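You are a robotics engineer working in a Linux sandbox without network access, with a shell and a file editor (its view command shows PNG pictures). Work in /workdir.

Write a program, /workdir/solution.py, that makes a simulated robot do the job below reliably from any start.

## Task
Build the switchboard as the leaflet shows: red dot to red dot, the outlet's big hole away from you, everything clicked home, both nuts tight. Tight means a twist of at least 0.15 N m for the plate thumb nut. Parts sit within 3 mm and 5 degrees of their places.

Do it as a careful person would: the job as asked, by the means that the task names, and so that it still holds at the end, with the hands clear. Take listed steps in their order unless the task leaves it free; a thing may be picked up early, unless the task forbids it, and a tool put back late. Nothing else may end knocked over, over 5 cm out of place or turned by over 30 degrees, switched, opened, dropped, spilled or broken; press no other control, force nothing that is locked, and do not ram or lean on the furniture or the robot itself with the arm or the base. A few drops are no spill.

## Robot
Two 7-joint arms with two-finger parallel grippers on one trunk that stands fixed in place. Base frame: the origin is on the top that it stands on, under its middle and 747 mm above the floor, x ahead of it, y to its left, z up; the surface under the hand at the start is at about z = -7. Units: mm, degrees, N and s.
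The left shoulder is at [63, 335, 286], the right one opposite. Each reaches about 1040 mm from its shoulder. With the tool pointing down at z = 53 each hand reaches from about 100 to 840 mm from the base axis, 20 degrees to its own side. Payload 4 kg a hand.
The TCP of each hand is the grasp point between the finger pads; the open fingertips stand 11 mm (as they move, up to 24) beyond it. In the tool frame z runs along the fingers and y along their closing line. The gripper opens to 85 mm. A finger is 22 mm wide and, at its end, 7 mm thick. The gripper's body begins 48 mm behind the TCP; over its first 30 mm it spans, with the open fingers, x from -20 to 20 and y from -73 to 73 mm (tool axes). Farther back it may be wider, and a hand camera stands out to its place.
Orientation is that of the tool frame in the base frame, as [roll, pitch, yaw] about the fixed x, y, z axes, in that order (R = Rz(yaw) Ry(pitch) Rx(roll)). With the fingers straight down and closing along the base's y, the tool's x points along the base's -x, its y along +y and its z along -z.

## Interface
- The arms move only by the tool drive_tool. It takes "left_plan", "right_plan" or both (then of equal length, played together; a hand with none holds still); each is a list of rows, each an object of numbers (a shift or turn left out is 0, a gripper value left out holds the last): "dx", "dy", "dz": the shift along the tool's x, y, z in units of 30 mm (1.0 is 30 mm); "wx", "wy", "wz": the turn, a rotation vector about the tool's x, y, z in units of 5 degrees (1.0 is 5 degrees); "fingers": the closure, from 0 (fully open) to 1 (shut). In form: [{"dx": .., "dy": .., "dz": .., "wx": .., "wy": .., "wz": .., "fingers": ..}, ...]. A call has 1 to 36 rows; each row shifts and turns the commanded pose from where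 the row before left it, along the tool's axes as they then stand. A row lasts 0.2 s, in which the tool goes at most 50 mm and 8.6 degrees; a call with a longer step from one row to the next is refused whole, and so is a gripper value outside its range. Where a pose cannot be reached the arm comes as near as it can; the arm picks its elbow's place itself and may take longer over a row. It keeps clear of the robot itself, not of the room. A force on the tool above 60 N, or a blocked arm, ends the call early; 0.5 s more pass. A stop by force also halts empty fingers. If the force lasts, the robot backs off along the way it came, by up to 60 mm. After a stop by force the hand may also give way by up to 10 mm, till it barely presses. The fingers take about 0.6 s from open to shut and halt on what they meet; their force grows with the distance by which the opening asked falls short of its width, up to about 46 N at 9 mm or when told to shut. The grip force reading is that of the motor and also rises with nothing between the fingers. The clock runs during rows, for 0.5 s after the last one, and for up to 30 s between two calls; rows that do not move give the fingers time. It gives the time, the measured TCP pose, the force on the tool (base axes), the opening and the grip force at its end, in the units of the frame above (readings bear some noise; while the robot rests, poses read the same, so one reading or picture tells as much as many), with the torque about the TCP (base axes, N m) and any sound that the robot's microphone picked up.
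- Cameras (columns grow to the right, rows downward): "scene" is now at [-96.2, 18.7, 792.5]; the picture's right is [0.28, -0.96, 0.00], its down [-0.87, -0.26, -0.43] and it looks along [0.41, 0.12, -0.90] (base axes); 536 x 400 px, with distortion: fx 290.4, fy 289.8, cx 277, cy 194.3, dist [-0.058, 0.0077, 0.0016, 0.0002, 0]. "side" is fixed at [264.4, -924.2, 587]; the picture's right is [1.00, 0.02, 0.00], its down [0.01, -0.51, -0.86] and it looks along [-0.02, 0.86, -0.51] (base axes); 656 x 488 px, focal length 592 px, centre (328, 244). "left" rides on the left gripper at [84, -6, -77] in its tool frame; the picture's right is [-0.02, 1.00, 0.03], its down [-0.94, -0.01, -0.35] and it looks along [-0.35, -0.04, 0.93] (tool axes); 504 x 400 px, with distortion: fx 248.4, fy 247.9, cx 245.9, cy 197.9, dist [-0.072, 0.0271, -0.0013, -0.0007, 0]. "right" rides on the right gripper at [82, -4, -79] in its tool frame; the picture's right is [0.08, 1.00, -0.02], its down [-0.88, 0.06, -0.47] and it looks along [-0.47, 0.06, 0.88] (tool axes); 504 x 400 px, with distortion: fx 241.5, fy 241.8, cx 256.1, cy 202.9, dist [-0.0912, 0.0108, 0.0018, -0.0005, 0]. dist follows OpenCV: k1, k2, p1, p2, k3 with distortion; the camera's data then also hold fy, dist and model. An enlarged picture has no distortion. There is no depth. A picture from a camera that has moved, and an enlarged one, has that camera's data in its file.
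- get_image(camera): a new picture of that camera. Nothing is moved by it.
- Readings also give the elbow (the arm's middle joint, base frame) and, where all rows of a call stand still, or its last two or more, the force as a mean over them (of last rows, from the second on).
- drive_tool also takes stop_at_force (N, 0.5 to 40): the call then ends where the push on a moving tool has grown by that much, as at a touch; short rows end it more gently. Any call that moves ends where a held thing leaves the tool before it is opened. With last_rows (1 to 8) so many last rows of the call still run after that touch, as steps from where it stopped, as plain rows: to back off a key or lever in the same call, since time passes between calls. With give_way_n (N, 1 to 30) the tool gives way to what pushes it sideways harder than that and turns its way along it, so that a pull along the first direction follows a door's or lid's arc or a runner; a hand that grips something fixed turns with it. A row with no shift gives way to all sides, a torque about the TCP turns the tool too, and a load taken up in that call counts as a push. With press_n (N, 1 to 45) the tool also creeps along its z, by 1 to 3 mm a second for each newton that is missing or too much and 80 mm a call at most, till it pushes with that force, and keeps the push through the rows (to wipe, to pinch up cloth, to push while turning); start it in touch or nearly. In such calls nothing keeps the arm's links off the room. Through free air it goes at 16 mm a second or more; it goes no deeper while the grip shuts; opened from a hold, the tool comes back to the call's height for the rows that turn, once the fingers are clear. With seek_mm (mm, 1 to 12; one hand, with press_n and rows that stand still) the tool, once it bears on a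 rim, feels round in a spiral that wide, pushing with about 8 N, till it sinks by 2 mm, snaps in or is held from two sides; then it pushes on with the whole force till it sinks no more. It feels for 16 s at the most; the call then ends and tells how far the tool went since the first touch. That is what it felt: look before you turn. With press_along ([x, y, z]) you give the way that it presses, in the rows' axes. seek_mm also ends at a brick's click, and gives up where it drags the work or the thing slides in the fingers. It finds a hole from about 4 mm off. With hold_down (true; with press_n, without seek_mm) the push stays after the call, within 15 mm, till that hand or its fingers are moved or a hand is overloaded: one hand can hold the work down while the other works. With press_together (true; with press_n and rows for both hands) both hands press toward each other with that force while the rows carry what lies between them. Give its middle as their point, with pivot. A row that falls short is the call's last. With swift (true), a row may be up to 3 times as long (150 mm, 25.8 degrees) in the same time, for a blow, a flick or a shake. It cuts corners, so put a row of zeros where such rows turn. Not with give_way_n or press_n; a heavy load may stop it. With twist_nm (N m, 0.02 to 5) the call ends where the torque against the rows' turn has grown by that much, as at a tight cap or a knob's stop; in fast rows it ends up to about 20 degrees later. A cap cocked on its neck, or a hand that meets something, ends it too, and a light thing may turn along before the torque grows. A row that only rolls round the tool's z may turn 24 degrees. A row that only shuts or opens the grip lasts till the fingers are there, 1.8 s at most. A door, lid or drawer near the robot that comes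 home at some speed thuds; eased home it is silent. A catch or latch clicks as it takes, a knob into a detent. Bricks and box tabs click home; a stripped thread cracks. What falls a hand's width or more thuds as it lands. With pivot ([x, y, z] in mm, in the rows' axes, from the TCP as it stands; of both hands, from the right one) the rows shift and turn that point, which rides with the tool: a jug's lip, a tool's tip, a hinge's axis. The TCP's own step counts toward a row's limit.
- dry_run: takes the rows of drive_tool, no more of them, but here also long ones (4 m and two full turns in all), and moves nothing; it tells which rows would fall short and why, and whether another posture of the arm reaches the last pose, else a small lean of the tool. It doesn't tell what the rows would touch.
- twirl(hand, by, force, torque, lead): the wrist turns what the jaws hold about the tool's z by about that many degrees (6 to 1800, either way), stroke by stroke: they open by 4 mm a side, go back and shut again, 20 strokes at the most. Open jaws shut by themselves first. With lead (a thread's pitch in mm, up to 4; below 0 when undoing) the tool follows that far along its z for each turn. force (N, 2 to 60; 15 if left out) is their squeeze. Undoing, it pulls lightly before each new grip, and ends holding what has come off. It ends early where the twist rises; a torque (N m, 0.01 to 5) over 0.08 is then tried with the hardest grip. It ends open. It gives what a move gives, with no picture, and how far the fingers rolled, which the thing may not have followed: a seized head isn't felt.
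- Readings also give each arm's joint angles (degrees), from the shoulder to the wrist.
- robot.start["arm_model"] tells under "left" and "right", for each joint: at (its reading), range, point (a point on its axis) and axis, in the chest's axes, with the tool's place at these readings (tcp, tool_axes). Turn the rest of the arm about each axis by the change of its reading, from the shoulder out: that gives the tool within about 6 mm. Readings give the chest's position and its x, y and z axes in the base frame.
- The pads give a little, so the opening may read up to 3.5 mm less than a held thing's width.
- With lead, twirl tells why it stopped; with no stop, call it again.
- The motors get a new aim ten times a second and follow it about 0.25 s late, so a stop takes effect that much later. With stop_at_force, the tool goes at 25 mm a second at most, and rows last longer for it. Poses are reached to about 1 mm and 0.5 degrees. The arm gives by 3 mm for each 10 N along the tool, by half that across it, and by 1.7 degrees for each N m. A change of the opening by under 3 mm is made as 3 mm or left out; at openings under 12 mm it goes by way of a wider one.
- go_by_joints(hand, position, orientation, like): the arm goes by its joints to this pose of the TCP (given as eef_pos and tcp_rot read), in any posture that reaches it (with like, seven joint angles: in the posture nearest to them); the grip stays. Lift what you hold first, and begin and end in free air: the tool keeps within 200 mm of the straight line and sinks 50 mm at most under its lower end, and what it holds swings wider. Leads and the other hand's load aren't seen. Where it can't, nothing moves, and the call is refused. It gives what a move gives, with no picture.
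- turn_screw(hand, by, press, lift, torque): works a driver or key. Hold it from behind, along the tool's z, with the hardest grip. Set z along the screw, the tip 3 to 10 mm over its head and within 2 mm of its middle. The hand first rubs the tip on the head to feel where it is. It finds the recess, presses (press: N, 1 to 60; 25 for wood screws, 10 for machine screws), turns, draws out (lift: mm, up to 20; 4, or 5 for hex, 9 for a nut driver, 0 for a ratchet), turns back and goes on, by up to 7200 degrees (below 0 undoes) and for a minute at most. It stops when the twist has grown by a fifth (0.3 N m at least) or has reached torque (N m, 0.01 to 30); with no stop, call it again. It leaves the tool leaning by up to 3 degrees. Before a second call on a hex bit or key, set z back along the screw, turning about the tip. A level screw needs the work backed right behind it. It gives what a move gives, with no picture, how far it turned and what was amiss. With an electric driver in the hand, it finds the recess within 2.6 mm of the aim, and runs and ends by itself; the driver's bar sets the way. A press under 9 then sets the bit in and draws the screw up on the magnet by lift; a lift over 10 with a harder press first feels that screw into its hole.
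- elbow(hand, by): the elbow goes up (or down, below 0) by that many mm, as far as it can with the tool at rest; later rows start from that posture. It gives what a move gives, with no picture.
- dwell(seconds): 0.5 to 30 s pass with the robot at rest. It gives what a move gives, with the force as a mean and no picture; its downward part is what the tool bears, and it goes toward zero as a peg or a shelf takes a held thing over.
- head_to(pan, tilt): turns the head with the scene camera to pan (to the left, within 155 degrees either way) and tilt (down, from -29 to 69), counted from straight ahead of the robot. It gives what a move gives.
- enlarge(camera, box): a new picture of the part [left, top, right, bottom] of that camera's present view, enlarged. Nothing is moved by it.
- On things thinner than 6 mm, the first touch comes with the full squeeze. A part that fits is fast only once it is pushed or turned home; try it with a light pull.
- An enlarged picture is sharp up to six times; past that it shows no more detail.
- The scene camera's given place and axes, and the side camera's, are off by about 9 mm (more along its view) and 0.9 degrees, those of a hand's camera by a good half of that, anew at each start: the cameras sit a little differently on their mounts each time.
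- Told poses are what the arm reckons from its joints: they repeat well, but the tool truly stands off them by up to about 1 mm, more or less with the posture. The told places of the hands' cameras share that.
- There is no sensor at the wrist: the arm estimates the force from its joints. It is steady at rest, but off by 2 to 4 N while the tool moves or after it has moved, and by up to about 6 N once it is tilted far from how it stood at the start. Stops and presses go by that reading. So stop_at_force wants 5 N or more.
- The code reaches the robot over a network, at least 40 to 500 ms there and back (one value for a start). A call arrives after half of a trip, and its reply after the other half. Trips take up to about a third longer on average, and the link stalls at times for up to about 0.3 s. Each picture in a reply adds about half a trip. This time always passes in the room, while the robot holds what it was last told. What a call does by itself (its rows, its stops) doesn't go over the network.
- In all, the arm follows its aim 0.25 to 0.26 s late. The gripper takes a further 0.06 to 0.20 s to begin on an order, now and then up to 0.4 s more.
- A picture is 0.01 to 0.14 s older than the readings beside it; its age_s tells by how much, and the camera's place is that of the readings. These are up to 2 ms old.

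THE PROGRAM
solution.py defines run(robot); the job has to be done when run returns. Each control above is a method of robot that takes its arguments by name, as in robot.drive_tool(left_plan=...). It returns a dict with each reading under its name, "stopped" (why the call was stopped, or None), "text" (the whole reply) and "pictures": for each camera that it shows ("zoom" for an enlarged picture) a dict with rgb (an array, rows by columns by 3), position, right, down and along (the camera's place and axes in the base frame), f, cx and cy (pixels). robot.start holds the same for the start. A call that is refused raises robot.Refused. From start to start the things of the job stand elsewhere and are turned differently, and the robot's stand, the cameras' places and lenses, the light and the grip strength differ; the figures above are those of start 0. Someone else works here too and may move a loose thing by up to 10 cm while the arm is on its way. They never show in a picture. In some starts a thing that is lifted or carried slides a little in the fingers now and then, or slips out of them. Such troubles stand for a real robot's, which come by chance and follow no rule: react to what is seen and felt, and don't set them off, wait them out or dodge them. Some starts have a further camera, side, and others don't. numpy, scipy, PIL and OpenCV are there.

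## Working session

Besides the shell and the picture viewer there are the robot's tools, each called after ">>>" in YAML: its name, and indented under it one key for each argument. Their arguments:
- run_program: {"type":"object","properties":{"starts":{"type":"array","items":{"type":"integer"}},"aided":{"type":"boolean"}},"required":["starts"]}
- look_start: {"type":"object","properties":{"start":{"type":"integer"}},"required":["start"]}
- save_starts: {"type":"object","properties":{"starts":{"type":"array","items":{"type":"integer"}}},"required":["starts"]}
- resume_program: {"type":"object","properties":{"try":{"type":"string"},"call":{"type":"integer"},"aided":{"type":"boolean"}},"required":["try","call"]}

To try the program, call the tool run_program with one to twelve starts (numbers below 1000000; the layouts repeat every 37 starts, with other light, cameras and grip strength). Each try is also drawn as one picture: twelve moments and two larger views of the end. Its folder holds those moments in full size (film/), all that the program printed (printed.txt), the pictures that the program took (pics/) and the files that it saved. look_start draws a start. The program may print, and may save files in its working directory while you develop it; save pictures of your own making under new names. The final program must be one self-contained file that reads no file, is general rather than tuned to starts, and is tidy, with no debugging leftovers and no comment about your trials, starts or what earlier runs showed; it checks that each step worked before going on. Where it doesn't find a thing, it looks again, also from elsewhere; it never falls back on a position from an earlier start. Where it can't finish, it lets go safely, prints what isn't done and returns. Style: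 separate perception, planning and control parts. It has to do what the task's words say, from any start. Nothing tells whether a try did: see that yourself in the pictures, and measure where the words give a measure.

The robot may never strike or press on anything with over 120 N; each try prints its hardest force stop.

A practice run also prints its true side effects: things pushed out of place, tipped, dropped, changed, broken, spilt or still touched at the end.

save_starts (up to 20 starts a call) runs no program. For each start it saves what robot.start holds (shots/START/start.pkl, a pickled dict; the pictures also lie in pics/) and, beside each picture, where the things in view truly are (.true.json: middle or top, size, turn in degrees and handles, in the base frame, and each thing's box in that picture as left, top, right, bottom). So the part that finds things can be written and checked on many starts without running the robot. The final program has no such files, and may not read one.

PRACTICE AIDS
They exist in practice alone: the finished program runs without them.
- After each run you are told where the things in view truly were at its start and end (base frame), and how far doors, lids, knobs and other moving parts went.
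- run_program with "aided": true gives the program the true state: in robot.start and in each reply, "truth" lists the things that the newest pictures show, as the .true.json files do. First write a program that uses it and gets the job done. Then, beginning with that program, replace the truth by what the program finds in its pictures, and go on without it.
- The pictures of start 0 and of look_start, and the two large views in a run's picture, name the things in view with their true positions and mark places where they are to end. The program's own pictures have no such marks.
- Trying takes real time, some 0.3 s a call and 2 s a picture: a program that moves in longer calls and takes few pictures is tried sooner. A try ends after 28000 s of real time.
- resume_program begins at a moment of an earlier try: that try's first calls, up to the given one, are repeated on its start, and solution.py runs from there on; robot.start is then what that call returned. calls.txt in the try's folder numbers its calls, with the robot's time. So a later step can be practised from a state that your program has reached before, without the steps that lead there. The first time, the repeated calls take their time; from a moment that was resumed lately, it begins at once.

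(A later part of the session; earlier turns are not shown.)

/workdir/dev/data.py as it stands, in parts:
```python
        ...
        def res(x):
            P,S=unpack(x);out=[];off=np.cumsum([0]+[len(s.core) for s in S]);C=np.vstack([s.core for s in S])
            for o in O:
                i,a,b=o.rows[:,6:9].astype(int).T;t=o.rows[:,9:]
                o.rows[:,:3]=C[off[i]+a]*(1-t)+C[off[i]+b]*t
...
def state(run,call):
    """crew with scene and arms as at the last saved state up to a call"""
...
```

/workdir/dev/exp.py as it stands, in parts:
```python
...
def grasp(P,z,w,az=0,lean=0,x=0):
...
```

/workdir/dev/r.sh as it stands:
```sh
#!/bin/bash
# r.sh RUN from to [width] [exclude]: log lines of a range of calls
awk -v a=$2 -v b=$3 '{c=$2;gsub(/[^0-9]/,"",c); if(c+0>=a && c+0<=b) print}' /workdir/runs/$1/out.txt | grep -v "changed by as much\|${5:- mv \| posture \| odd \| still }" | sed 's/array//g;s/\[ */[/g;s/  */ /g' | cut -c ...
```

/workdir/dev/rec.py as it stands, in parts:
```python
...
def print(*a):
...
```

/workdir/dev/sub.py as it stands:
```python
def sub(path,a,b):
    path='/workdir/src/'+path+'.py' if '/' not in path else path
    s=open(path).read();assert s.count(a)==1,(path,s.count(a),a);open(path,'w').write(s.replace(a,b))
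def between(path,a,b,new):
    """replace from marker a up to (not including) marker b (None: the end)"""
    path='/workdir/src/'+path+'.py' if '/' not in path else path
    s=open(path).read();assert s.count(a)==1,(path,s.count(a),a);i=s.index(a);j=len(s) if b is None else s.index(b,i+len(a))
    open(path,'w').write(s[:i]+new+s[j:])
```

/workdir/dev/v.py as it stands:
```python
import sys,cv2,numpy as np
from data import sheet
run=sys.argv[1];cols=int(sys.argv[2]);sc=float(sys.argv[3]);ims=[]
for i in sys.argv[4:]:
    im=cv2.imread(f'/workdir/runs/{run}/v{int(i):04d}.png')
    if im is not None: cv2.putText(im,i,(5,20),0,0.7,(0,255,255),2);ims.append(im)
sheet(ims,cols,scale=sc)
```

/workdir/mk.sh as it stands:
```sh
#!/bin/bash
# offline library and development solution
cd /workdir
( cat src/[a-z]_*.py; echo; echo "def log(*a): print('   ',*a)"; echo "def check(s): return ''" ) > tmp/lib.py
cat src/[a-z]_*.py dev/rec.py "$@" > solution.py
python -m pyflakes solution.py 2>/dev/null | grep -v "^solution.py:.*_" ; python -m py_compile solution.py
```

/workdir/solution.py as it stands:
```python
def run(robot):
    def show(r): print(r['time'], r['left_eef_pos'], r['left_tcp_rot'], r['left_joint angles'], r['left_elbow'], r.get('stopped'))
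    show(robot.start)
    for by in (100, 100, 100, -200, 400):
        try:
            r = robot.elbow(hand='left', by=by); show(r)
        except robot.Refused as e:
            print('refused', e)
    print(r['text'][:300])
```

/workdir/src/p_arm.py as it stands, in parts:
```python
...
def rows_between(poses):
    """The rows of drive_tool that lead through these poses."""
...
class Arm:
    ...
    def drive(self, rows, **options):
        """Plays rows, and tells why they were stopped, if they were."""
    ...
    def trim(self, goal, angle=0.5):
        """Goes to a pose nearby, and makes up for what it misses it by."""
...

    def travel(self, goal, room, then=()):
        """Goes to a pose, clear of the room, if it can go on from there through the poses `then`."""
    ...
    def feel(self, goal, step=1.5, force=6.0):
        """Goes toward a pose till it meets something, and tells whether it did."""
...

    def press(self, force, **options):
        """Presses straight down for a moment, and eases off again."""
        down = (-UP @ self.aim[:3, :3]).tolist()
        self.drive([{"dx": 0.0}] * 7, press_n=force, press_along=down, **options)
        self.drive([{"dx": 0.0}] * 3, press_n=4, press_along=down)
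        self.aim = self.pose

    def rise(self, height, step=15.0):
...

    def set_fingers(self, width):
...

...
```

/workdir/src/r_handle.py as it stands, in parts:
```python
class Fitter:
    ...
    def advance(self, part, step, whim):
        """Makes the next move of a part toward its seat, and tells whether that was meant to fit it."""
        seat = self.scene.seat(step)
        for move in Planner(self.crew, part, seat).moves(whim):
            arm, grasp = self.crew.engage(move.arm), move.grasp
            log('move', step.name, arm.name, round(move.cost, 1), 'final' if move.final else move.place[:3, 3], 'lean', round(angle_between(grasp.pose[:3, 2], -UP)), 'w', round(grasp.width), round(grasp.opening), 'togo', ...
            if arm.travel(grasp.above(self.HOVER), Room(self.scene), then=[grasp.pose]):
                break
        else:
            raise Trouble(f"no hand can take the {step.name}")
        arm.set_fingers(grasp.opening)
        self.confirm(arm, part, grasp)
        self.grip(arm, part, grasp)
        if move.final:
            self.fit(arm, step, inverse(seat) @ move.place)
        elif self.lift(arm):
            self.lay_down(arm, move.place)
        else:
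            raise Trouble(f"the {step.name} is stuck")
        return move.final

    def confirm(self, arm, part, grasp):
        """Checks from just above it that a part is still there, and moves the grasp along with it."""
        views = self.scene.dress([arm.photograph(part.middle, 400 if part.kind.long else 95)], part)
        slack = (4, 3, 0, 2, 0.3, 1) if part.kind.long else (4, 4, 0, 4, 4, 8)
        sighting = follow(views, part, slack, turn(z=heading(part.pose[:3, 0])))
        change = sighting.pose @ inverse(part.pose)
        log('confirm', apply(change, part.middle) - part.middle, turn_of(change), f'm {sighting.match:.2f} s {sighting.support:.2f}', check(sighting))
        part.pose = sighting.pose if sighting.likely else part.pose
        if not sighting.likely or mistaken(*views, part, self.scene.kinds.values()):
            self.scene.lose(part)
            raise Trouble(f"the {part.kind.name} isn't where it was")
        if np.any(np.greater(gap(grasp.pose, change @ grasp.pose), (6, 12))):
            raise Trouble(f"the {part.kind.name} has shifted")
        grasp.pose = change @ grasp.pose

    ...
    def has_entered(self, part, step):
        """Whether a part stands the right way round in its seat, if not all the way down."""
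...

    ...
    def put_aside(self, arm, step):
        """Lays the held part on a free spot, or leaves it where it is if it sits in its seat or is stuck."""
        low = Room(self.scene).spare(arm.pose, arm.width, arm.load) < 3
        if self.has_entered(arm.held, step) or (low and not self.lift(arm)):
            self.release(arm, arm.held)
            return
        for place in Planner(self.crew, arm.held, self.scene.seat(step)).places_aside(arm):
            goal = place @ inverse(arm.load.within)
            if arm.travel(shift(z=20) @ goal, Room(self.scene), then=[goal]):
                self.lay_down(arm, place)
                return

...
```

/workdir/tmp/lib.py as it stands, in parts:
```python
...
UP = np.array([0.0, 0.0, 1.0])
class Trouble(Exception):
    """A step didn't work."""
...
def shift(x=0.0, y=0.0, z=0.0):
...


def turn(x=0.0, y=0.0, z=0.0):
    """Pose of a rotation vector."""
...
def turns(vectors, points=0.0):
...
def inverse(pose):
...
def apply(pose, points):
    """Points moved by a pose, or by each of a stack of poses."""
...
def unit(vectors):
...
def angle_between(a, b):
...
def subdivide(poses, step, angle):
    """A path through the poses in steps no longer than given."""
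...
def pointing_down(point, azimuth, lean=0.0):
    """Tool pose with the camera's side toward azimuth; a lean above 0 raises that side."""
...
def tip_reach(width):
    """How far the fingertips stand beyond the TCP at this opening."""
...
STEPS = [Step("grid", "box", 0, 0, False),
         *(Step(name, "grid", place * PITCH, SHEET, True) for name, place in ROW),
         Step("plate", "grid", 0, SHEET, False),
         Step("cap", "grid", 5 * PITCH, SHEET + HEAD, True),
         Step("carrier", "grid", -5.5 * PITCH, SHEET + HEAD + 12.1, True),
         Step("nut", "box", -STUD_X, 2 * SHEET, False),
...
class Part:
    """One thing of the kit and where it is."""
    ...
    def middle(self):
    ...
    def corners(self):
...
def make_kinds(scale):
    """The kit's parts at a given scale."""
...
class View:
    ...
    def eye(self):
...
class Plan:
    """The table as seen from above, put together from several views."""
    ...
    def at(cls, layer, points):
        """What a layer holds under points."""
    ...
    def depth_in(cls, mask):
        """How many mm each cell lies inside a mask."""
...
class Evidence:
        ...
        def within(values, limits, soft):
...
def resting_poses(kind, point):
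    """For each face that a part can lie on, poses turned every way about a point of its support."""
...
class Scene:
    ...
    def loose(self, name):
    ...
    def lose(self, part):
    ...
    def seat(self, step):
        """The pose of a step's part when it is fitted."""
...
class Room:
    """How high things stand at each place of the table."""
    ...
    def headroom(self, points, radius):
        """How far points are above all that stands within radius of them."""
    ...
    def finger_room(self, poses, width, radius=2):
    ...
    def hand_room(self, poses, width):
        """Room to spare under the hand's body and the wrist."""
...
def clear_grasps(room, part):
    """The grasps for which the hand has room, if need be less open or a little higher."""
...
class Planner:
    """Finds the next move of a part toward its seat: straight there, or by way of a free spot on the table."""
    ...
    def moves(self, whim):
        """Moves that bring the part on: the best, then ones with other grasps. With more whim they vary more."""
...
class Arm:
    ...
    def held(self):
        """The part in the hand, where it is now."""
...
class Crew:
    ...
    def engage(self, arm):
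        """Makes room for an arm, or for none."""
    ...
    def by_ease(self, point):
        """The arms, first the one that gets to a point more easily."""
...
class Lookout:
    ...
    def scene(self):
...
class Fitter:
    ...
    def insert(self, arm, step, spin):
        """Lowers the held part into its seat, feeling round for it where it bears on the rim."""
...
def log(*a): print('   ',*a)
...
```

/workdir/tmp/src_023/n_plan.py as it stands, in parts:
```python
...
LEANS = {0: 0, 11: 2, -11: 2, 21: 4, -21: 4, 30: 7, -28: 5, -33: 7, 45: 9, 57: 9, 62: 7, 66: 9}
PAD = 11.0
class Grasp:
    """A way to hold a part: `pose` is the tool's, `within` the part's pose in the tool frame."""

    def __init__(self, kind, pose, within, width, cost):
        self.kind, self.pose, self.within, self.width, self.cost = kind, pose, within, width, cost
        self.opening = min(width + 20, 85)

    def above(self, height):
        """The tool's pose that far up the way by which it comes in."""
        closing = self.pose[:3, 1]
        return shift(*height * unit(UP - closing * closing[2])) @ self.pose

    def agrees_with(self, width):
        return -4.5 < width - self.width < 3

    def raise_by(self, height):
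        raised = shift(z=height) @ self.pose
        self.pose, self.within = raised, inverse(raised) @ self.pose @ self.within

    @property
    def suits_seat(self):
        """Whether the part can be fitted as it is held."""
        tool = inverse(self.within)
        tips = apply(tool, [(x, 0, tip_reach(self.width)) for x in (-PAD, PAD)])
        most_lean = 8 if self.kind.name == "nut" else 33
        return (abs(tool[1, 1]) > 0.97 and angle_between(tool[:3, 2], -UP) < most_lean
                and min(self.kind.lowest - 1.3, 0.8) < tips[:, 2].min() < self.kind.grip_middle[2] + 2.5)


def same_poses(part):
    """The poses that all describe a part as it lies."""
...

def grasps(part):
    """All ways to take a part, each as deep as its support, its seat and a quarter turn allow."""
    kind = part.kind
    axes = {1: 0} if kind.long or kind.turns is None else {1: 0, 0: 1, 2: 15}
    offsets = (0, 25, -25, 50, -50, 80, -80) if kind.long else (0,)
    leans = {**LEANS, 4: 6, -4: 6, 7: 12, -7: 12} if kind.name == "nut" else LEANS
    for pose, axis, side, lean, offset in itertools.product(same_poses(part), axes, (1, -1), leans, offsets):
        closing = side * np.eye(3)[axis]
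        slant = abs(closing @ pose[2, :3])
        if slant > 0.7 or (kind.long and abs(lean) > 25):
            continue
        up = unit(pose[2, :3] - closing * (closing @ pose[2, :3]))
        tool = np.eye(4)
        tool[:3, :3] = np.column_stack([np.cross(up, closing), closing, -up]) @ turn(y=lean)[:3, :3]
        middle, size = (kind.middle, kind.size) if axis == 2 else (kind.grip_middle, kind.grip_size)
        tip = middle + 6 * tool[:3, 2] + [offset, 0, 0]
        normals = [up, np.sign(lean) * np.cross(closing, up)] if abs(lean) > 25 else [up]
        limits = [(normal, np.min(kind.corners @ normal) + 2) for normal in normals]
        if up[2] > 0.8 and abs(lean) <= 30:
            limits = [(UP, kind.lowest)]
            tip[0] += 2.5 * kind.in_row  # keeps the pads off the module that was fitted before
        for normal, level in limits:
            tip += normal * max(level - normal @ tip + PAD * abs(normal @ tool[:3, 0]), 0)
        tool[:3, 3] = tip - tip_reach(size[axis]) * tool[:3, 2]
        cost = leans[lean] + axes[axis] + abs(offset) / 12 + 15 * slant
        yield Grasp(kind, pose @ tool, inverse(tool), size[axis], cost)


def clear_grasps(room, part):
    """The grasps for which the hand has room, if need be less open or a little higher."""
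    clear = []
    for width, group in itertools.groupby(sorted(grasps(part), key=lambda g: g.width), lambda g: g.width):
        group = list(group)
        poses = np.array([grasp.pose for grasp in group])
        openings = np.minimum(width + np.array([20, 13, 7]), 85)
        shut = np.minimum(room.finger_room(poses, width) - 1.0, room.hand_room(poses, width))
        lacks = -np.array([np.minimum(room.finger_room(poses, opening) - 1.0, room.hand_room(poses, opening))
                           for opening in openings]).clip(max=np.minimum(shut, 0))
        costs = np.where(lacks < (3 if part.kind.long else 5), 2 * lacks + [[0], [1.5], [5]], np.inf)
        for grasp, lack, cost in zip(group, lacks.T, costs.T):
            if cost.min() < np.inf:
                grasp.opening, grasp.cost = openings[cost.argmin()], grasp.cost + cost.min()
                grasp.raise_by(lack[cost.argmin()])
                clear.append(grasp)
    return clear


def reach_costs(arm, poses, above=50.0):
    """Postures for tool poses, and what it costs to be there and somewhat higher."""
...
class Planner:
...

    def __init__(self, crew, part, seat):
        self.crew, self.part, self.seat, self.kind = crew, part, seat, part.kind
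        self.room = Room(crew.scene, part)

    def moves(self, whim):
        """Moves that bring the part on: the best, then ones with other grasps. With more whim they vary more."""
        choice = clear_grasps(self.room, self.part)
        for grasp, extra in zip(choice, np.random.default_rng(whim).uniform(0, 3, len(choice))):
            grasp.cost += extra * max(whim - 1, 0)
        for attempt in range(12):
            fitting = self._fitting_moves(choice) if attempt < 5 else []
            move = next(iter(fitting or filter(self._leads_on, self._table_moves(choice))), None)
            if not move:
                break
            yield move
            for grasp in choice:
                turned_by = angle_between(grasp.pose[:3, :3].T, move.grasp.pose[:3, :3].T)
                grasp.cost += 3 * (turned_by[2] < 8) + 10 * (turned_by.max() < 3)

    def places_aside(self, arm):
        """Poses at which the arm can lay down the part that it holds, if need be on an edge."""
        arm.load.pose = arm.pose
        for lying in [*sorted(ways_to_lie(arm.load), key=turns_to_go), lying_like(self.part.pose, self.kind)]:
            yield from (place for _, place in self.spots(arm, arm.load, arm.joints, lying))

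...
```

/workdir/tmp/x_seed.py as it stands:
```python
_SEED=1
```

>>> resume_program:
  try: "025_start7"
  call: 314
  aided: true

```text
start 7: the program ran to its end; ended at 628 s after 45 calls; force stops 0; side effects: none; picture: runs/030_start7/film.png
truly, at the start (base frame, mm): module grid middle [407.0, -291.0, 8.0], turned 100.0 degrees; face plate middle [397.0, 139.0, 8.0], turned 84.0 degrees; fuse module middle [25.0, -415.0, 6.0], turned 74.0 degrees; indicator module middle [294.0, 423.0, 6.0], turned -71.0 degrees; outlet module middle [115.0, -203.0, 10.0], turned 75.0 degrees; switch module middle [485.0, -298.0, 6.0], turned -87.0 degrees; switch module middle [268.0, 232.0, 6.0], turned 112.0 degrees; switch module middle [281.0, -456.0, 6.0], turned 32.0 degrees; switch module middle [252.0, 337.0, 6.0], turned -96.0 degrees; switch module middle [161.0, 320.0, 6.0], turned -174.0 degrees; bell push module middle [333.0, -556.0, 6.0], turned -168.0 degrees; fan regulator module middle [18.0, 149.0, 15.0], turned 132.0 degrees; fuse carrier middle [154.0, -110.0, 2.0], turned 67.0 degrees; regulator cap middle [186.0, 208.0, 2.0], turned 38.0 degrees; plate thumb nut middle [131.0, 28.0, 2.0], turned -68.0 degrees; plate thumb nut middle [181.0, -312.0, 2.0], turned 110.0 degrees
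truly, at the end (base frame, mm): module grid middle [275.0, -73.0, 47.0], turned -87.0 degrees; face plate middle [397.0, 139.0, 8.0], turned 84.0 degrees; fuse module middle [321.0, 62.0, 28.0], turned 148.0 degrees; indicator module middle [294.0, 423.0, 6.0], turned -71.0 degrees; outlet module middle [115.0, -203.0, 10.0], turned 75.0 degrees; switch module middle [485.0, -298.0, 6.0], turned -87.0 degrees; switch module middle [268.0, 232.0, 6.0], turned 112.0 degrees; switch module middle [281.0, -456.0, 6.0], turned 32.0 degrees; switch module middle [252.0, 337.0, 6.0], turned -96.0 degrees; switch module middle [161.0, 320.0, 6.0], turned -174.0 degrees; bell push module middle [333.0, -556.0, 6.0], turned -168.0 degrees; fan regulator module middle [18.0, 149.0, 15.0], turned 132.0 degrees; fuse carrier middle [154.0, -110.0, 2.0], turned 67.0 degrees; regulator cap middle [186.0, 208.0, 2.0], turned 38.0 degrees; plate thumb nut middle [131.0, 28.0, 2.0], turned -68.0 degrees; plate thumb nut middle [181.0, -312.0, 2.0], turned 110.0 degrees
DEV CAP
```

```bash
cd /workdir && cat > dev/d.sh <<'E'
#!/bin/bash
/workdir/dev/r.sh $1 ${2:-0} ${3:-9999} 130 "NOFOLLOW\|odd\| mv \|posture\|still\|trimmed\|align\| load \|felt\|heard\|pressed\|ADVANCE\|laid\|confirm\| grip \|rolled\|twirl\|slipped in" | head -${4:-100}
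E
chmod +x dev/d.sh; dev/d.sh 030_start7
```

```text
[560 c317] move fuse right 5.3 final lean 0 w 42 62 togo 0.0
[585 c330] DROP fuse [1.4 25.2]
[621 c357] note fuse [322. 61.7 27.9] 90 m 0.14 s 0.85 T [1. -0.3 -0.1] tilt 90
[621 c357] PRINT Trying again: no hand can take the fuse.
[627 c358] PRINT Trying again: no hand can take the fuse.
[628 c359] PRINT Trying again: no hand can take the fuse.
[628 c360] PRINT DEV CAP
```

```bash
cd /workdir && python dev/v.py 030_start7 3 0.8 $(ls runs/030_start7/v0*.png | sed 's/.*v0//;s/.png//' | tail -3) 2>/dev/null; sed -n 63,110p src/b_solid.py
```

```text
def tip_reach(width):
    """How far the fingertips stand beyond the TCP at this opening."""
    return np.sqrt(56.0 ** 2 - (width / 2 - 6.5) ** 2) - 31.9


@functools.cache
def finger_shape(width, slack=0.0):
    """Pads, their backs, and two pairs of knuckles, in the tool frame."""
    tip, half = tip_reach(width), width / 2
    return [block(depth + 2 * slack, sorted((side * (half + inner - slack), side * (half + outer + slack))),
                  (tip - back - slack, tip - front + slack), "dark")
            for depth, inner, outer, front, back in ((22, 0, 7, 0, 37), (15, 7, 13, 7, 42),
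                                                     (39, 1, 14, 36, 50), (39, 0, 32, 42, 64))
            for side in (-1, 1)]


@functools.cache
def hand_points(width):
    """Points of the fingers, and of the rest of the hand with its camera, in the tool frame."""
    fingers = finger_shape(width)
    body = [block(40, 112 + width / 2.5, (-85, -48), "dark"), turned([(70, -84), (88, -98), (90, -165)], "dark"),
            block((-47, -20), 34, (-118, -80), "dark"), block((30, 72), 92, (-160, -135), "dark"),
            Solid([(x, y, z) for y in (-18, 18) for x, z in ((40, -108), (66, -75), (92, -64), (102, -90))], "dark")]
    return skin(fingers[:4], 5.0), skin(fingers[4:] + body, 13.0)


def trunk_shape():
    """The robot's fixed parts: the head's post and the arms' columns."""
    solids = [turned([(110, -12), (102, 8), (102, 48)], "robot"), block(76, 66, (48, 92), "robot"),
              block((-120, 56), 64, (92, 114), "robot")]
    for z in range(110, 780, 60):
        solids.append(block((2 - z / 4 - 12, 2 - z / 4 + 46), 42, (z, z + 60), "robot"))
    for y in (-330, 330):
        solids.append(block((4, 116), (y - 56, y + 56), (-12, 2), "robot"))
        solids += [turned([(96, z), (96, z + 55)], "robot", 60, y) for z in range(0, 330, 55)]
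    return solids


def frame_shape(outer, window, z, colour):
    """Four bars round a window; both are given as (length, width)."""
    solids = []
    for side in (-0.5, 0.5):
        solids.append(block(sorted((side * window[0], side * outer[0])), outer[1], z, colour, sharp=True))
        solids.append(block(window[0], sorted((side * window[1], side * outer[1])), z, colour, sharp=True))
    return solids


TRUNK = trunk_shape()
```

View /workdir/tmp/m.png

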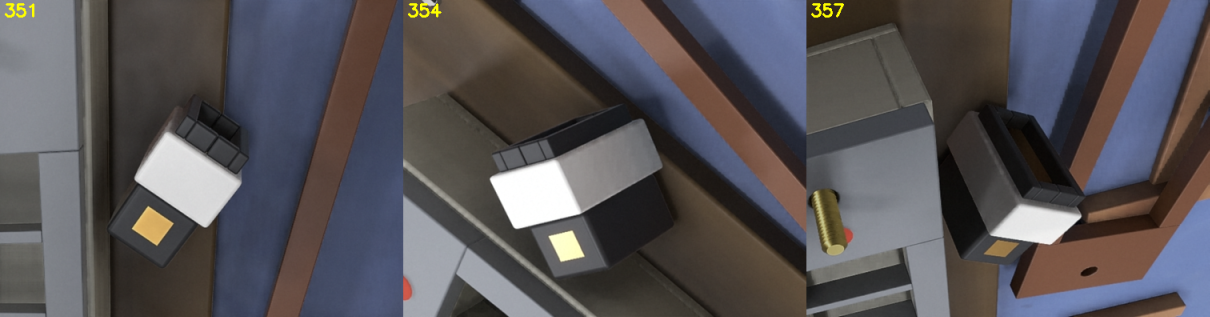

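```bash
cd /workdir && export OMP_NUM_THREADS=1 && ./mk.sh && cat > dev/t44.py <<'E'
from data import *
import lib
lib.log=lambda *a:None
run,seed,N=sys.argv[1],int(sys.argv[2]),int(sys.argv[3])
import glob
calls=[int(g[-8:-4]) for g in sorted(glob.glob(f'/workdir/runs/{run}/s[0-9]*.pkl'))][1:]
rng=np.random.default_rng(seed);res=collections.Counter();T=[]
for n in range(N):
    c=state(run,rng.choice(calls));sc=c.scene;step=STEPS[sum(p.fitted for p in sc.parts)-1]
    if step.name in('plate','grid'): continue
    part=sc.loose(step.name)[0];k=part.kind;room=Room(sc,part);H=room.heights
    where=rng.choice(['wall','any'])
    for _ in range(3000):
        R=resting_poses(k,np.zeros(3));f=rng.integers(len(R));P=turn(z=rng.uniform(0,360))@R[f][0]
        p=apply(sc.box.pose,[rng.uniform(-170,170),rng.uniform(-70,70),0]) if where=='wall' else np.array([rng.uniform(100,560),rng.uniform(-450,450),0])
        p[2]=Plan.at(H,p)
        if p[2]>sc.level+(20 if where=='wall' else 1): continue
        P=shift(*p)@P;S=apply(P,k.skin)
        if room.headroom(S,0).min()>-.5 and room.headroom(S,6).min()<-3: break
    part.pose=P;t=time.time();m=next(Planner(c,part,sc.seat(step)).moves(0),None);T.append(time.time()-t)
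    res[where,bool(m)]+=1
    if not m: print(n,where,k.name,'face',f,part.middle.round(),apply(inverse(sc.box.pose),part.middle).round(),'clear',len(clear_grasps(room,part)))
print(dict(res),np.max(T).round(1))
E
python dev/t44.py 025_start7 0 70 > tmp/o1.txt 2>&1 & python dev/t44.py 025_start12 1 70 > tmp/o2.txt 2>&1; wait; cat tmp/o1.txt tmp/o2.txt
```

```text
5 wall nut face 1 [ 330. -154.   18.] [ 83.  49. -24.] clear 0
6 wall switch face 3 [328.  57.  18.] [-128.   61.  -24.] clear 0
8 wall nut face 1 [219.  84.  18.] [-162.  -47.  -24.] clear 0
13 wall cap face 2 [ 328. -143.   15.] [ 72.  48. -27.] clear 0
14 wall switch face 1 [319.  71.  27.] [-142.   53.  -15.] clear 0
22 wall carrier face 0 [323. -36.  18.] [-35.  50. -24.] clear 0
27 wall nut face 1 [224. -71.  18.] [ -7. -52. -24.] clear 0
28 wall carrier face 4 [ 330. -164.   14.] [ 93.  49. -28.] clear 0
29 wall indicator face 2 [224. -85.  24.] [  8. -52. -18.] clear 0
34 wall nut face 1 [ 238. -180.   18.] [103. -44. -24.] clear 0
38 wall switch face 5 [ 339. -202.   27.] [131.  56. -15.] clear 0
50 wall indicator face 3 [214.  -7.  18.] [-70. -57. -24.] clear 0
51 wall switch face 4 [217. -69.  18.] [ -9. -58. -24.] clear 0
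52 any fuse face 2 [287. 372.  12.] [-444.   38.  -30.] clear 0
54 wall bell push face 0 [333. -67.  24.] [ -4.  58. -18.] clear 0
56 wall carrier face 0 [324. -83.  18.] [ 12.  48. -24.] clear 0
60 wall nut face 0 [321. -89.  15.] [ 17.  44. -27.] clear 0
62 wall switch face 5 [ 282. -193.   29.] [119.  -1. -13.] clear 0
63 wall regulator face 3 [214.  69.  31.] [-147.  -53.  -11.] clear 2
68 wall indicator face 3 [214. -36.  18.] [-41. -59. -24.] clear 0
{(np.str_('any'), True): 27, (np.str_('wall'), True): 18, (np.str_('wall'), False): 19, (np.str_('any'), False): 1} 3.0
1 wall switch face 4 [ 344. -354.   20.] [121.  51. -22.] clear 0
5 wall indicator face 2 [ 240. -275.   25.] [ 42. -54. -17.] clear 0
8 wall nut face 0 [ 247. -394.   17.] [161. -46. -25.] clear 0
16 wall switch face 3 [ 350. -198.   20.] [-35.  56. -22.] clear 0
17 wall nut face 2 [ 339. -189.   17.] [-44.  46. -25.] clear 0
18 any switch face 4 [191.  54.   9.] [-287. -103.  -33.] clear 0
21 wall switch face 1 [ 340. -206.   28.] [-27.  46. -14.] clear 0
26 wall switch face 5 [ 250. -251.   29.] [ 17. -44. -13.] clear 0
27 wall switch face 2 [ 235. -260.   26.] [ 27. -58. -16.] clear 0
28 wall fuse face 3 [ 346. -387.   20.] [154.  53. -22.] clear 0
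35 wall nut face 0 [ 336. -144.   17.] [-89.  42. -25.] clear 0
37 wall nut face 0 [ 252. -108.   17.] [-126.  -42.  -25.] clear 0
41 wall carrier face 4 [ 245. -332.   16.] [ 98. -48. -26.] clear 0
45 wall switch face 2 [ 237. -305.   26.] [ 71. -57. -16.] clear 2
48 wall cap face 2 [ 339. -348.   17.] [115.  45. -25.] clear 0
50 wall bell push face 5 [ 345. -310.   28.] [ 77.  52. -14.] clear 0
51 wall switch face 4 [ 347. -379.   20.] [145.  54. -22.] clear 0
55 wall nut face 1 [ 251. -153.   20.] [-80. -43. -22.] clear 0
64 wall switch face 3 [ 247. -145.   20.] [-88. -47. -22.] clear 0
65 wall switch face 5 [ 247. -190.   29.] [-43. -46. -13.] clear 0
67 any switch face 4 [512.  32.   9.] [-265.  218.  -33.] clear 0
{(np.str_('any'), True): 31, (np.str_('wall'), False): 19, (np.str_('wall'), True): 15, (np.str_('any'), False): 2} 5.9
```

```bash
cd /workdir && export OMP_NUM_THREADS=1 && cp -r src tmp/src_030 && python - <<'E'
import sys; sys.path.insert(0,'dev')
from sub import *
f='src/n_plan.py'
sub(f,'''    """A way to hold a part: `pose` is the tool's, `within` the part's pose in the tool frame."""

    def __init__(self, kind, pose, within, width, cost):
        self.kind, self.pose, self.within, self.width, self.cost = kind, pose, within, width, cost
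''','''    """A way to hold a part: `pose` is the tool's, `within` the part's pose in the tool frame.

    `leeway` is how much higher the part could still be held.
    """

    def __init__(self, kind, pose, within, width, leeway, cost):
        self.kind, self.pose, self.within, self.width, self.leeway, self.cost = kind, pose, within, width, leeway, cost
''')
between(f,'def grasps(part):','    clear = []','''def grasps(part, off_centre):
    """All ways to take a part, each as deep as its support, its seat and a quarter turn allow."""
    kind = part.kind
    axes = {1: 0} if kind.long else {1: 0, 2: 15} if kind.turns is None else {1: 0, 0: 1, 2: 15}
    offsets = (0, 25, -25, 50, -50, 80, -80) if kind.long else (0, 4, -4, 8, -8, 12, -12, 17, -17)[:1 + 8 * off_centre]
    leans = {**LEANS, 4: 6, -4: 6, 7: 12, -7: 12} if kind.name == "nut" else LEANS
    for pose, axis, side, lean, offset in itertools.product(same_poses(part), axes, (1, -1), leans, offsets):
        closing = side * np.eye(3)[axis]
        slant = abs(closing @ pose[2, :3])
        if slant > 0.7 or (abs(lean) > 25 and (kind.long or off_centre)):
            continue
        up = unit(pose[2, :3] - closing * (closing @ pose[2, :3]))
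        aside = np.cross(up, closing)
        middle, size = (kind.middle, kind.size) if axis == 2 else (kind.grip_middle, kind.grip_size)
        if abs(offset) > (size @ np.abs(aside) / 2 + 1.5 if kind.turns else 8):
            continue
        tool = np.eye(4)
        tool[:3, :3] = np.column_stack([aside, closing, -up]) @ turn(y=lean)[:3, :3]
        tip = middle + 6 * tool[:3, 2] + offset * aside
        normals = [up, -np.sign(lean) * aside] if abs(lean) > 25 else [up]
        limits = [(normal, np.min(kind.corners @ normal) + 2) for normal in normals]
        if up[2] > 0.8 and abs(lean) <= 30:
            limits = [(UP, kind.lowest)]
            tip[0] += 2.5 * kind.in_row  # keeps the pads off the module that was fitted before
        for normal, level in limits:
            tip += normal * max(level - normal @ tip + PAD * abs(normal @ tool[:3, 0]), 0)
        tool[:3, 3] = tip - tip_reach(size[axis]) * tool[:3, 2]
        depth = (middle - tip) @ up + size[np.abs(up).argmax()] / 2
        leeway = 3 if kind.long else max(5, off_centre * (depth - 7))
        cost = leans[lean] + axes[axis] + abs(offset) / (12 if kind.long else 1.5) + 15 * slant
        yield Grasp(kind, pose @ tool, inverse(tool), size[axis], leeway, cost)


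def clear_grasps(room, part, off_centre=False):
    """The grasps for which the hand has room, if need be less open or a little higher."""
''')
sub(f,'sorted(grasps(part), key','sorted(grasps(part, off_centre), key')
sub(f,'lacks < (3 if part.kind.long else 5)','lacks < [grasp.leeway for grasp in group]')
sub(f,'''        """Moves that bring the part on: the best, then ones with other grasps. With more whim they vary more."""
        choice = clear_grasps(self.room, self.part)
''','''        """Moves that bring the part on: the best, then ones with other grasps. With more whim they vary more."""
        for off_centre in (False, True):
            yield from self._moves_with(clear_grasps(self.room, self.part, off_centre), whim)

    def _moves_with(self, choice, whim):
''')
sub(f,'''        return (abs(tool[1, 1]) > 0.97 and angle_between(tool[:3, 2], -UP) < most_lean
''','''        centred = self.kind.long or -3 < tips[:, 0].mean() < 7
        return (centred and abs(tool[1, 1]) > 0.97 and angle_between(tool[:3, 2], -UP) < most_lean
''')
E
./mk.sh; cat > dev/t45.py <<'E'
from data import *
K=make_kinds(1.0)
for n in ('switch','outlet','nut','cap','carrier'):
    print(n,sorted({(round(np.degrees(np.arctan2(*inverse(g.within)[[0,2],2]*[1,-1]))),round(apply(inverse(g.within),[0,0,tip_reach(g.width)])[0],1).item(),bool(g.suits_seat)) for g in grasps(Part(K[n],np.eye(4)),False) if abs(g.within[1,1])>.9}))
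E
python dev/t45.py; python dev/t44.py 025_start7 0 70 > tmp/o1.txt 2>&1 & python dev/t44.py 025_start12 1 70 > tmp/o2.txt 2>&1; wait; cat tmp/o1.txt tmp/o2.txt
```

```text
switch [(-66, -5.1, False), (-62, -4.4, False), (-57, -3.6, False), (-45, -1.8, False), (-33, -0.3, False), (-30, -0.5, True), (-28, -0.3, True), (-21, 0.3, True), (-11, 1.4, True), (0, 2.5, True), (11, 3.6, True), (21, 4.7, True), (28, 5.3, True), (30, 5.5, True), (33, 0.3, False), (45, 1.8, False), (57, 3.6, False), (62, 4.4, False), (66, 5.1, False)]
outlet [(-66, -5.5, False), (-62, -5.3, False), (-57, -5.0, False), (-45, -4.2, False), (-33, -3.3, False), (-30, -0.5, True), (-28, -0.3, True), (-21, 0.3, True), (-11, 1.4, True), (0, 2.5, True), (11, 3.6, True), (21, 4.7, True), (28, 5.3, True), (30, 5.5, True), (33, 3.3, False), (45, 4.2, False), (57, 5.0, False), (62, 5.3, False), (66, 5.5, False)]
nut [(-66, -4.9, False), (-62, -4.2, False), (-57, -3.4, False), (-45, -1.6, False), (-33, -0.2, False), (-30, -3.0, False), (-28, -2.8, False), (-21, -2.2, False), (-11, -1.1, False), (-7, -0.7, True), (-4, -0.4, True), (0, 0.0, True), (4, 0.4, True), (7, 0.7, True), (11, 1.1, False), (21, 2.2, False), (28, 2.8, False), (30, 3.0, False), (33, 0.2, False), (45, 1.6, False), (57, 3.4, False), (62, 4.2, False), (66, 4.9, False)]
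cap [(-66, -5.5, False), (-62, -5.3, False), (-57, -5.0, False), (-45, -3.6, False), (-33, -2.2, True), (-30, -3.0, True), (-28, -2.8, True), (-21, -2.2, True), (-11, -1.1, True), (0, 0.0, True), (11, 1.1, True), (21, 2.2, True), (28, 2.8, True), (30, 3.0, True), (33, 2.2, True), (45, 3.6, False), (57, 5.0, False), (62, 5.3, False), (66, 5.5, False)]
carrier [(-66, -0.9, False), (-62, -0.2, False), (-57, 0.6, False), (-45, 2.4, False), (-33, 3.8, False), (-30, -3.0, False), (-28, -2.8, True), (-21, -2.2, True), (-11, -1.1, True), (0, -0.0, True), (11, 1.1, True), (21, 2.2, True), (28, 2.8, True), (30, 3.0, True), (33, -3.8, False), (45, -2.4, False), (57, -0.6, False), (62, 0.2, False), (66, 0.9, False)]
14 wall switch face 1 [319.  71.  27.] [-142.   53.  -15.] clear 0
27 wall nut face 1 [224. -71.  18.] [ -7. -52. -24.] clear 0
28 wall carrier face 4 [ 330. -164.   14.] [ 93.  49. -28.] clear 0
34 wall nut face 1 [ 238. -180.   18.] [103. -44. -24.] clear 0
56 wall carrier face 0 [324. -83.  18.] [ 12.  48. -24.] clear 0
62 wall switch face 5 [ 282. -193.   29.] [119.  -1. -13.] clear 0
68 wall indicator face 3 [214. -36.  18.] [-41. -59. -24.] clear 0
{(np.str_('any'), True): 28, (np.str_('wall'), True): 30, (np.str_('wall'), False): 7} 2.9
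1 wall switch face 4 [ 344. -354.   20.] [121.  51. -22.] clear 0
5 wall indicator face 2 [ 240. -275.   25.] [ 42. -54. -17.] clear 0
8 wall nut face 0 [ 247. -394.   17.] [161. -46. -25.] clear 0
16 wall switch face 3 [ 350. -198.   20.] [-35.  56. -22.] clear 0
27 wall switch face 2 [ 235. -260.   26.] [ 27. -58. -16.] clear 0
41 wall carrier face 4 [ 245. -332.   16.] [ 98. -48. -26.] clear 0
55 wall nut face 1 [ 251. -153.   20.] [-80. -43. -22.] clear 0
{(np.str_('any'), True): 33, (np.str_('wall'), False): 7, (np.str_('wall'), True): 27} 6.4
```

```bash
cd /workdir && export OMP_NUM_THREADS=1 && python - <<'E'
import sys; sys.path.insert(0,'dev')
from sub import *
f='src/n_plan.py'
sub(f,'-3 < tips[:, 0].mean() < 7','-3.2 < tips[:, 0].mean() < 3.2 + 2.5 * self.kind.in_row')
sub(f,'''    def places_aside(self, arm):
''','''    def drags(self, whim):
        """Ways to draw the part into the open with shut fingertips on its top: the arm, its first and last pose."""
        middle, heights = self.part.middle, self.part.corners[:, 2]
        space = Plan.depth_in(self.room.heights < heights.min() + 4)
        ways = turns(np.outer(np.arange(0, 360, 15), UP))[:, :3, 0] * 32
        way = max(ways, key=lambda way: np.sqrt(Plan.at(space, middle + np.outer((0.25, 0.5, 1), way))).sum())
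        angles = np.array(list(itertools.product(range(0, 360, 30), (0, 15, -15, 30, -30))))
        starts = np.array([pointing_down([*middle[:2], heights.max()], azimuth, lean)
                           @ shift(PAD * -np.sign(lean), 0, -tip_reach(0)) for azimuth, lean in angles])
        costs = 0.1 * np.abs(angles[:, 1]) + np.random.default_rng(whim).uniform(0, whim, len(starts))
        for poses in (starts, shift(*way / 2) @ starts, shift(*way) @ starts):
            costs[(self.room.finger_room(poses, 0) < 1) | (self.room.hand_room(poses, 0) < 0)] = np.inf
        for arm in self.crew.by_ease(middle):
            total = costs + reach_costs(arm, starts)[1] + reach_costs(arm, shift(*way) @ starts)[1]
            for i in np.argsort(total)[:min(np.isfinite(total).sum(), 5)]:
                yield arm, starts[i], shift(*way) @ starts[i]

    def places_aside(self, arm):
''')
f='src/r_handle.py'
sub(f,'''        else:
            raise Trouble(f"no hand can take the {step.name}")
''','''        else:
            if not self.has_entered(part, step):
                self.drag_out(part, whim)
            raise Trouble(f"no hand can take the {step.name} as it lies")
''')
sub(f,'''    def confirm(self, arm, part, grasp):
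''','''    def drag_out(self, part, whim):
        """Draws a part away from what stands beside it. It then has to be found anew."""
        for arm, start, end in Planner(self.crew, part).drags(whim):
            self.crew.engage(arm).set_fingers(0)
            if arm.travel(shift(z=self.HOVER) @ start, Room(self.scene), then=[start, end]):
                self.scene.lose(part)
                arm.trim(shift(z=20) @ start)
                if arm.feel(shift(z=-12) @ start, 2.5) and arm.aim[2, 3] < start[2, 3] + 4:
                    arm.press(8, shift(z=arm.aim[2, 3] - start[2, 3]) @ end)
                log('dragged', start[:3, 3], end[:3, 3], arm.pose[:3, 3], round(angle_between(start[:3, 2], -UP)))
                arm.rise(self.HOVER)
                return

    def confirm(self, arm, part, grasp):
''')
sub('src/n_plan.py','def __init__(self, crew, part, seat):','def __init__(self, crew, part, seat=None):')
sub('src/r_handle.py','Planner(self.crew, arm.held, self.scene.seat(step)).places_aside','Planner(self.crew, arm.held).places_aside')
sub('src/p_arm.py','''    def press(self, force, **options):
        """Presses straight down for a moment, and eases off again."""
        down = (-UP @ self.aim[:3, :3]).tolist()
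        self.drive([{"dx": 0.0}] * 7, press_n=force, press_along=down, **options)
''','''    def press(self, force, goal=None, **options):
        """Presses straight down, for a moment or on the way to a goal, and eases off again."""
        down = (-UP @ self.aim[:3, :3]).tolist()
        rows = [{"dx": 0.0}] * 7 if goal is None else rows_between(subdivide([self.aim, goal], 2.0, 2.0))
        self.drive(rows, press_n=force, press_along=down, **options)
''')
E
sed -i 's/    if not m: print(n,where,k.name/    if not m: print(n,"drags",len(list(Planner(c,part).drags(0))),where,k.name/' dev/t44.py
./mk.sh; python - <<'E'
import sys; sys.path.insert(0,'/workdir/dev')
from data import *
for lean in (30,-30):
    P=pointing_down([0,0,0],0,lean)@shift(PAD*-np.sign(lean),0,-tip_reach(0));print(apply(P,[(x,0,tip_reach(0)) for x in (-11,11)]))
E
python dev/t44.py 025_start7 0 70 > tmp/o1.txt 2>&1 & python dev/t44.py 025_start12 1 70 > tmp/o2.txt 2>&1; wait; cat tmp/o1.txt tmp/o2.txt; ls runs/030_start7/s0*; tail -3 runs/030_start7/calls.txt
```

```text
[[-19.05  -0.   -11.  ]
 [  0.     0.     0.  ]]
[[  0.     0.     0.  ]
 [ 19.05  -0.   -11.  ]]
14 drags 10 wall switch face 1 [319.  71.  27.] [-142.   53.  -15.] clear 0
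27 drags 10 wall nut face 1 [224. -71.  18.] [ -7. -52. -24.] clear 0
28 drags 10 wall carrier face 4 [ 330. -164.   14.] [ 93.  49. -28.] clear 0
34 drags 5 wall nut face 1 [ 238. -180.   18.] [103. -44. -24.] clear 0
56 drags 10 wall carrier face 0 [324. -83.  18.] [ 12.  48. -24.] clear 0
62 drags 0 wall switch face 5 [ 282. -193.   29.] [119.  -1. -13.] clear 0
68 drags 10 wall indicator face 3 [214. -36.  18.] [-41. -59. -24.] clear 0
{(np.str_('any'), True): 28, (np.str_('wall'), True): 30, (np.str_('wall'), False): 7} 2.9
1 drags 10 wall switch face 4 [ 344. -354.   20.] [121.  51. -22.] clear 0
5 drags 10 wall indicator face 2 [ 240. -275.   25.] [ 42. -54. -17.] clear 0
8 drags 0 wall nut face 0 [ 247. -394.   17.] [161. -46. -25.] clear 0
16 drags 10 wall switch face 3 [ 350. -198.   20.] [-35.  56. -22.] clear 0
27 drags 10 wall switch face 2 [ 235. -260.   26.] [ 27. -58. -16.] clear 0
41 drags 0 wall carrier face 4 [ 245. -332.   16.] [ 98. -48. -26.] clear 0
55 drags 10 wall nut face 1 [ 251. -153.   20.] [-80. -43. -22.] clear 0
{(np.str_('any'), True): 33, (np.str_('wall'), False): 7, (np.str_('wall'), True): 27} 6.0
runs/030_start7/s0317.pkl
runs/030_start7/s0357.pkl
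runs/030_start7/s0358.pkl
runs/030_start7/s0359.pkl
357 621.0 s enlarge
358 626.8 s drive_tool
359 627.8 s drive_tool
```

```bash
cd /workdir && sed -i 's/@ shift(PAD \* -np.sign(lean), 0, -tip_reach(0))/@ shift(PAD * np.sign(lean), 0, -tip_reach(0))/' src/n_plan.py && cat > tmp/x_drag.py <<'E'
_mw=Planner.moves
def _moves(self,whim): yield from self._moves_with(clear_grasps(self.room,self.part,False),whim)
Planner.moves=_moves
_DONE.add(STEPS[1]);_CAP[1]=5
E
echo "_SEED=2" > tmp/x_seed.py; python dev/mkresume.py 030_start7 357 tmp/x_seed.py tmp/x_drop.py tmp/x_drag.py
```

```text
(no output)
```

>>> resume_program:
  try: "030_start7"
  call: 357
  aided: true

```text
start 7: the program ran to its end; ended at 1545 s after 570 calls; force stops 0; side effects: none; picture: runs/031_start7/film.png
truly, at the start (base frame, mm): module grid middle [407.0, -291.0, 8.0], turned 100.0 degrees; face plate middle [397.0, 139.0, 8.0], turned 84.0 degrees; fuse module middle [25.0, -415.0, 6.0], turned 74.0 degrees; indicator module middle [294.0, 423.0, 6.0], turned -71.0 degrees; outlet module middle [115.0, -203.0, 10.0], turned 75.0 degrees; switch module middle [485.0, -298.0, 6.0], turned -87.0 degrees; switch module middle [268.0, 232.0, 6.0], turned 112.0 degrees; switch module middle [281.0, -456.0, 6.0], turned 32.0 degrees; switch module middle [252.0, 337.0, 6.0], turned -96.0 degrees; switch module middle [161.0, 320.0, 6.0], turned -174.0 degrees; bell push module middle [333.0, -556.0, 6.0], turned -168.0 degrees; fan regulator module middle [18.0, 149.0, 15.0], turned 132.0 degrees; fuse carrier middle [154.0, -110.0, 2.0], turned 67.0 degrees; regulator cap middle [186.0, 208.0, 2.0], turned 38.0 degrees; plate thumb nut middle [131.0, 28.0, 2.0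], turned -68.0 degrees; plate thumb nut middle [181.0, -312.0, 2.0], turned 110.0 degrees
truly, at the end (base frame, mm): 
DEV CAP
```

```bash
cd /workdir && dev/d.sh 031_start7
```

```text
[642 c368] dragged [322. 61.7 72.9] [330.3 92.6 72.9] [330.7 92.1 73.1] 0
[643 c369] PRINT Trying again: no hand can take the fuse as it lies.
[673 c394] note fuse [349.2 90.5 18.1] 94 m 0.52 s 0.97 T [1.2 -0.5 0.1] tilt 94
[673 c394] move fuse right 49.6 [394.4 410. 6. ] lean 12 w 37 57 togo 1.0
[721 c413] move fuse left 11.6 [420. 410. 10.8] lean 28 w 42 62 togo 0.0
[754 c430] move fuse left 4.7 final lean 0 w 42 62 togo 0.0
[780 c448] ACCEPT fuse
[784 c450] move indicator left 12.7 [348. 482. 10.8] lean 28 w 42 62 togo 0.0
[819 c467] move indicator left 4.0 final lean 0 w 42 62 togo 0.0
[838 c478] DROP indicator [-28.6 -11.3]
[868 c502] note fuse [72.1 95.7 10.3] 179 m 0.63 s 0.86 
[876 c508] note nut [278. 31.6 62.4] 90 m -0.02 s 0.36 
[886 c514] note cap [247.5 23. 20.2] 90 m -0.30 s 0.43 
[894 c520] note nut [285.9 -126.2 59.1] 180 m -0.02 s 0.25 
[903 c526] note nut [280.9 -52.1 62.3] 90 m -0.06 s 0.36 
[914 c532] note nut [229. -35.6 18. ] 90 m -0.03 s 0.67 
[923 c538] note carrier [243.1 102.7 22.2] 90 m -0.02 s 0.00 
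[986 c586] note fuse [72.1 96. 9.8] 180 m 0.74 s 0.95 
[995 c592] note switch [814.8 -61.1 14.5] 90 m 0.20 s 0.01 
[1014 c600] note regulator [-116.9 72. 15.7] 90 m 0.70 s 0.03 
[1014 c600] PRINT Trying again: the indicator is nowhere to be seen.
[1082 c651] note fuse [71.8 96. 9.8] 180 m 0.74 s 0.99 
[1092 c657] note nut [754.2 -81.3 5.4] 90 m -0.27 s 0.00 
[1120 c667] note switch [800.2 247. 22.7] 0 m 0.56 s 0.07 
[1133 c673] note nut [235.2 -96.6 18. ] 90 m -0.03 s 0.47 
[1133 c673] PRINT Trying again: the indicator is nowhere to be seen.
[1202 c723] note fuse [72.1 96.2 10.1] 180 m 0.73 s 0.98 
[1211 c729] note regulator [840.1 -114.9 18.1] 90 m 0.68 s 0.02 
[1242 c742] note fuse [695.1 484.3 12.3] 113 m 0.30 s 0.16 
[1258 c749] note nut [231.7 -134.1 18.1] 90 m -0.06 s 0.49 
[1258 c749] PRINT Trying again: the indicator is nowhere to be seen.
[1328 c799] note fuse [72.1 96. 9.7] 180 m 0.74 s 0.98 
[1340 c805] note nut [740.9 -78.1 17.6] 90 m -0.23 s 0.00 
[1351 c811] note regulator [834.3 -64.1 18.3] 90 m 0.75 s 0.02 
[1361 c817] note nut [215.1 50.6 14.9] 180 m -0.31 s 0.52 
[1375 c824] note regulator [-117.3 131.6 15. ] 89 m 0.64 s 0.05 
[1383 c830] note nut [231.4 -195.6 18.1] 90 m -0.15 s 0.50 
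[1397 c836] note regulator [831.1 -156.1 18.1] 89 m 0.55 s 0.07 
[1397 c836] PRINT Trying again: the indicator is nowhere to be seen.
[1469 c888] note fuse [72.3 96.2 10.3] 179 m 0.71 s 0.87 
[1480 c894] note nut [743.9 -95.6 5.5] 90 m -0.26 s 0.00 
[1496 c900] note regulator [-117.6 170.6 13.6] 90 m 0.59 s 0.05 
[1510 c907] note regulator [-114.5 108.6 15.7] 89 m 0.65 s 0.05 
[1521 c913] note regulator [-114.7 40.2 13.7] 90 m 0.69 s 0.03 
[1538 c921] note regulator [871.8 -691.6 14.9] 1 m 0.56 s 0.18 
[1545 c927] note regulator [868.4 -624.9 14.8] 3 m 0.55 s 0.20 
[1545 c927] PRINT Trying again: the indicator is nowhere to be seen.
[1545 c928] PRINT DEV CAP
```

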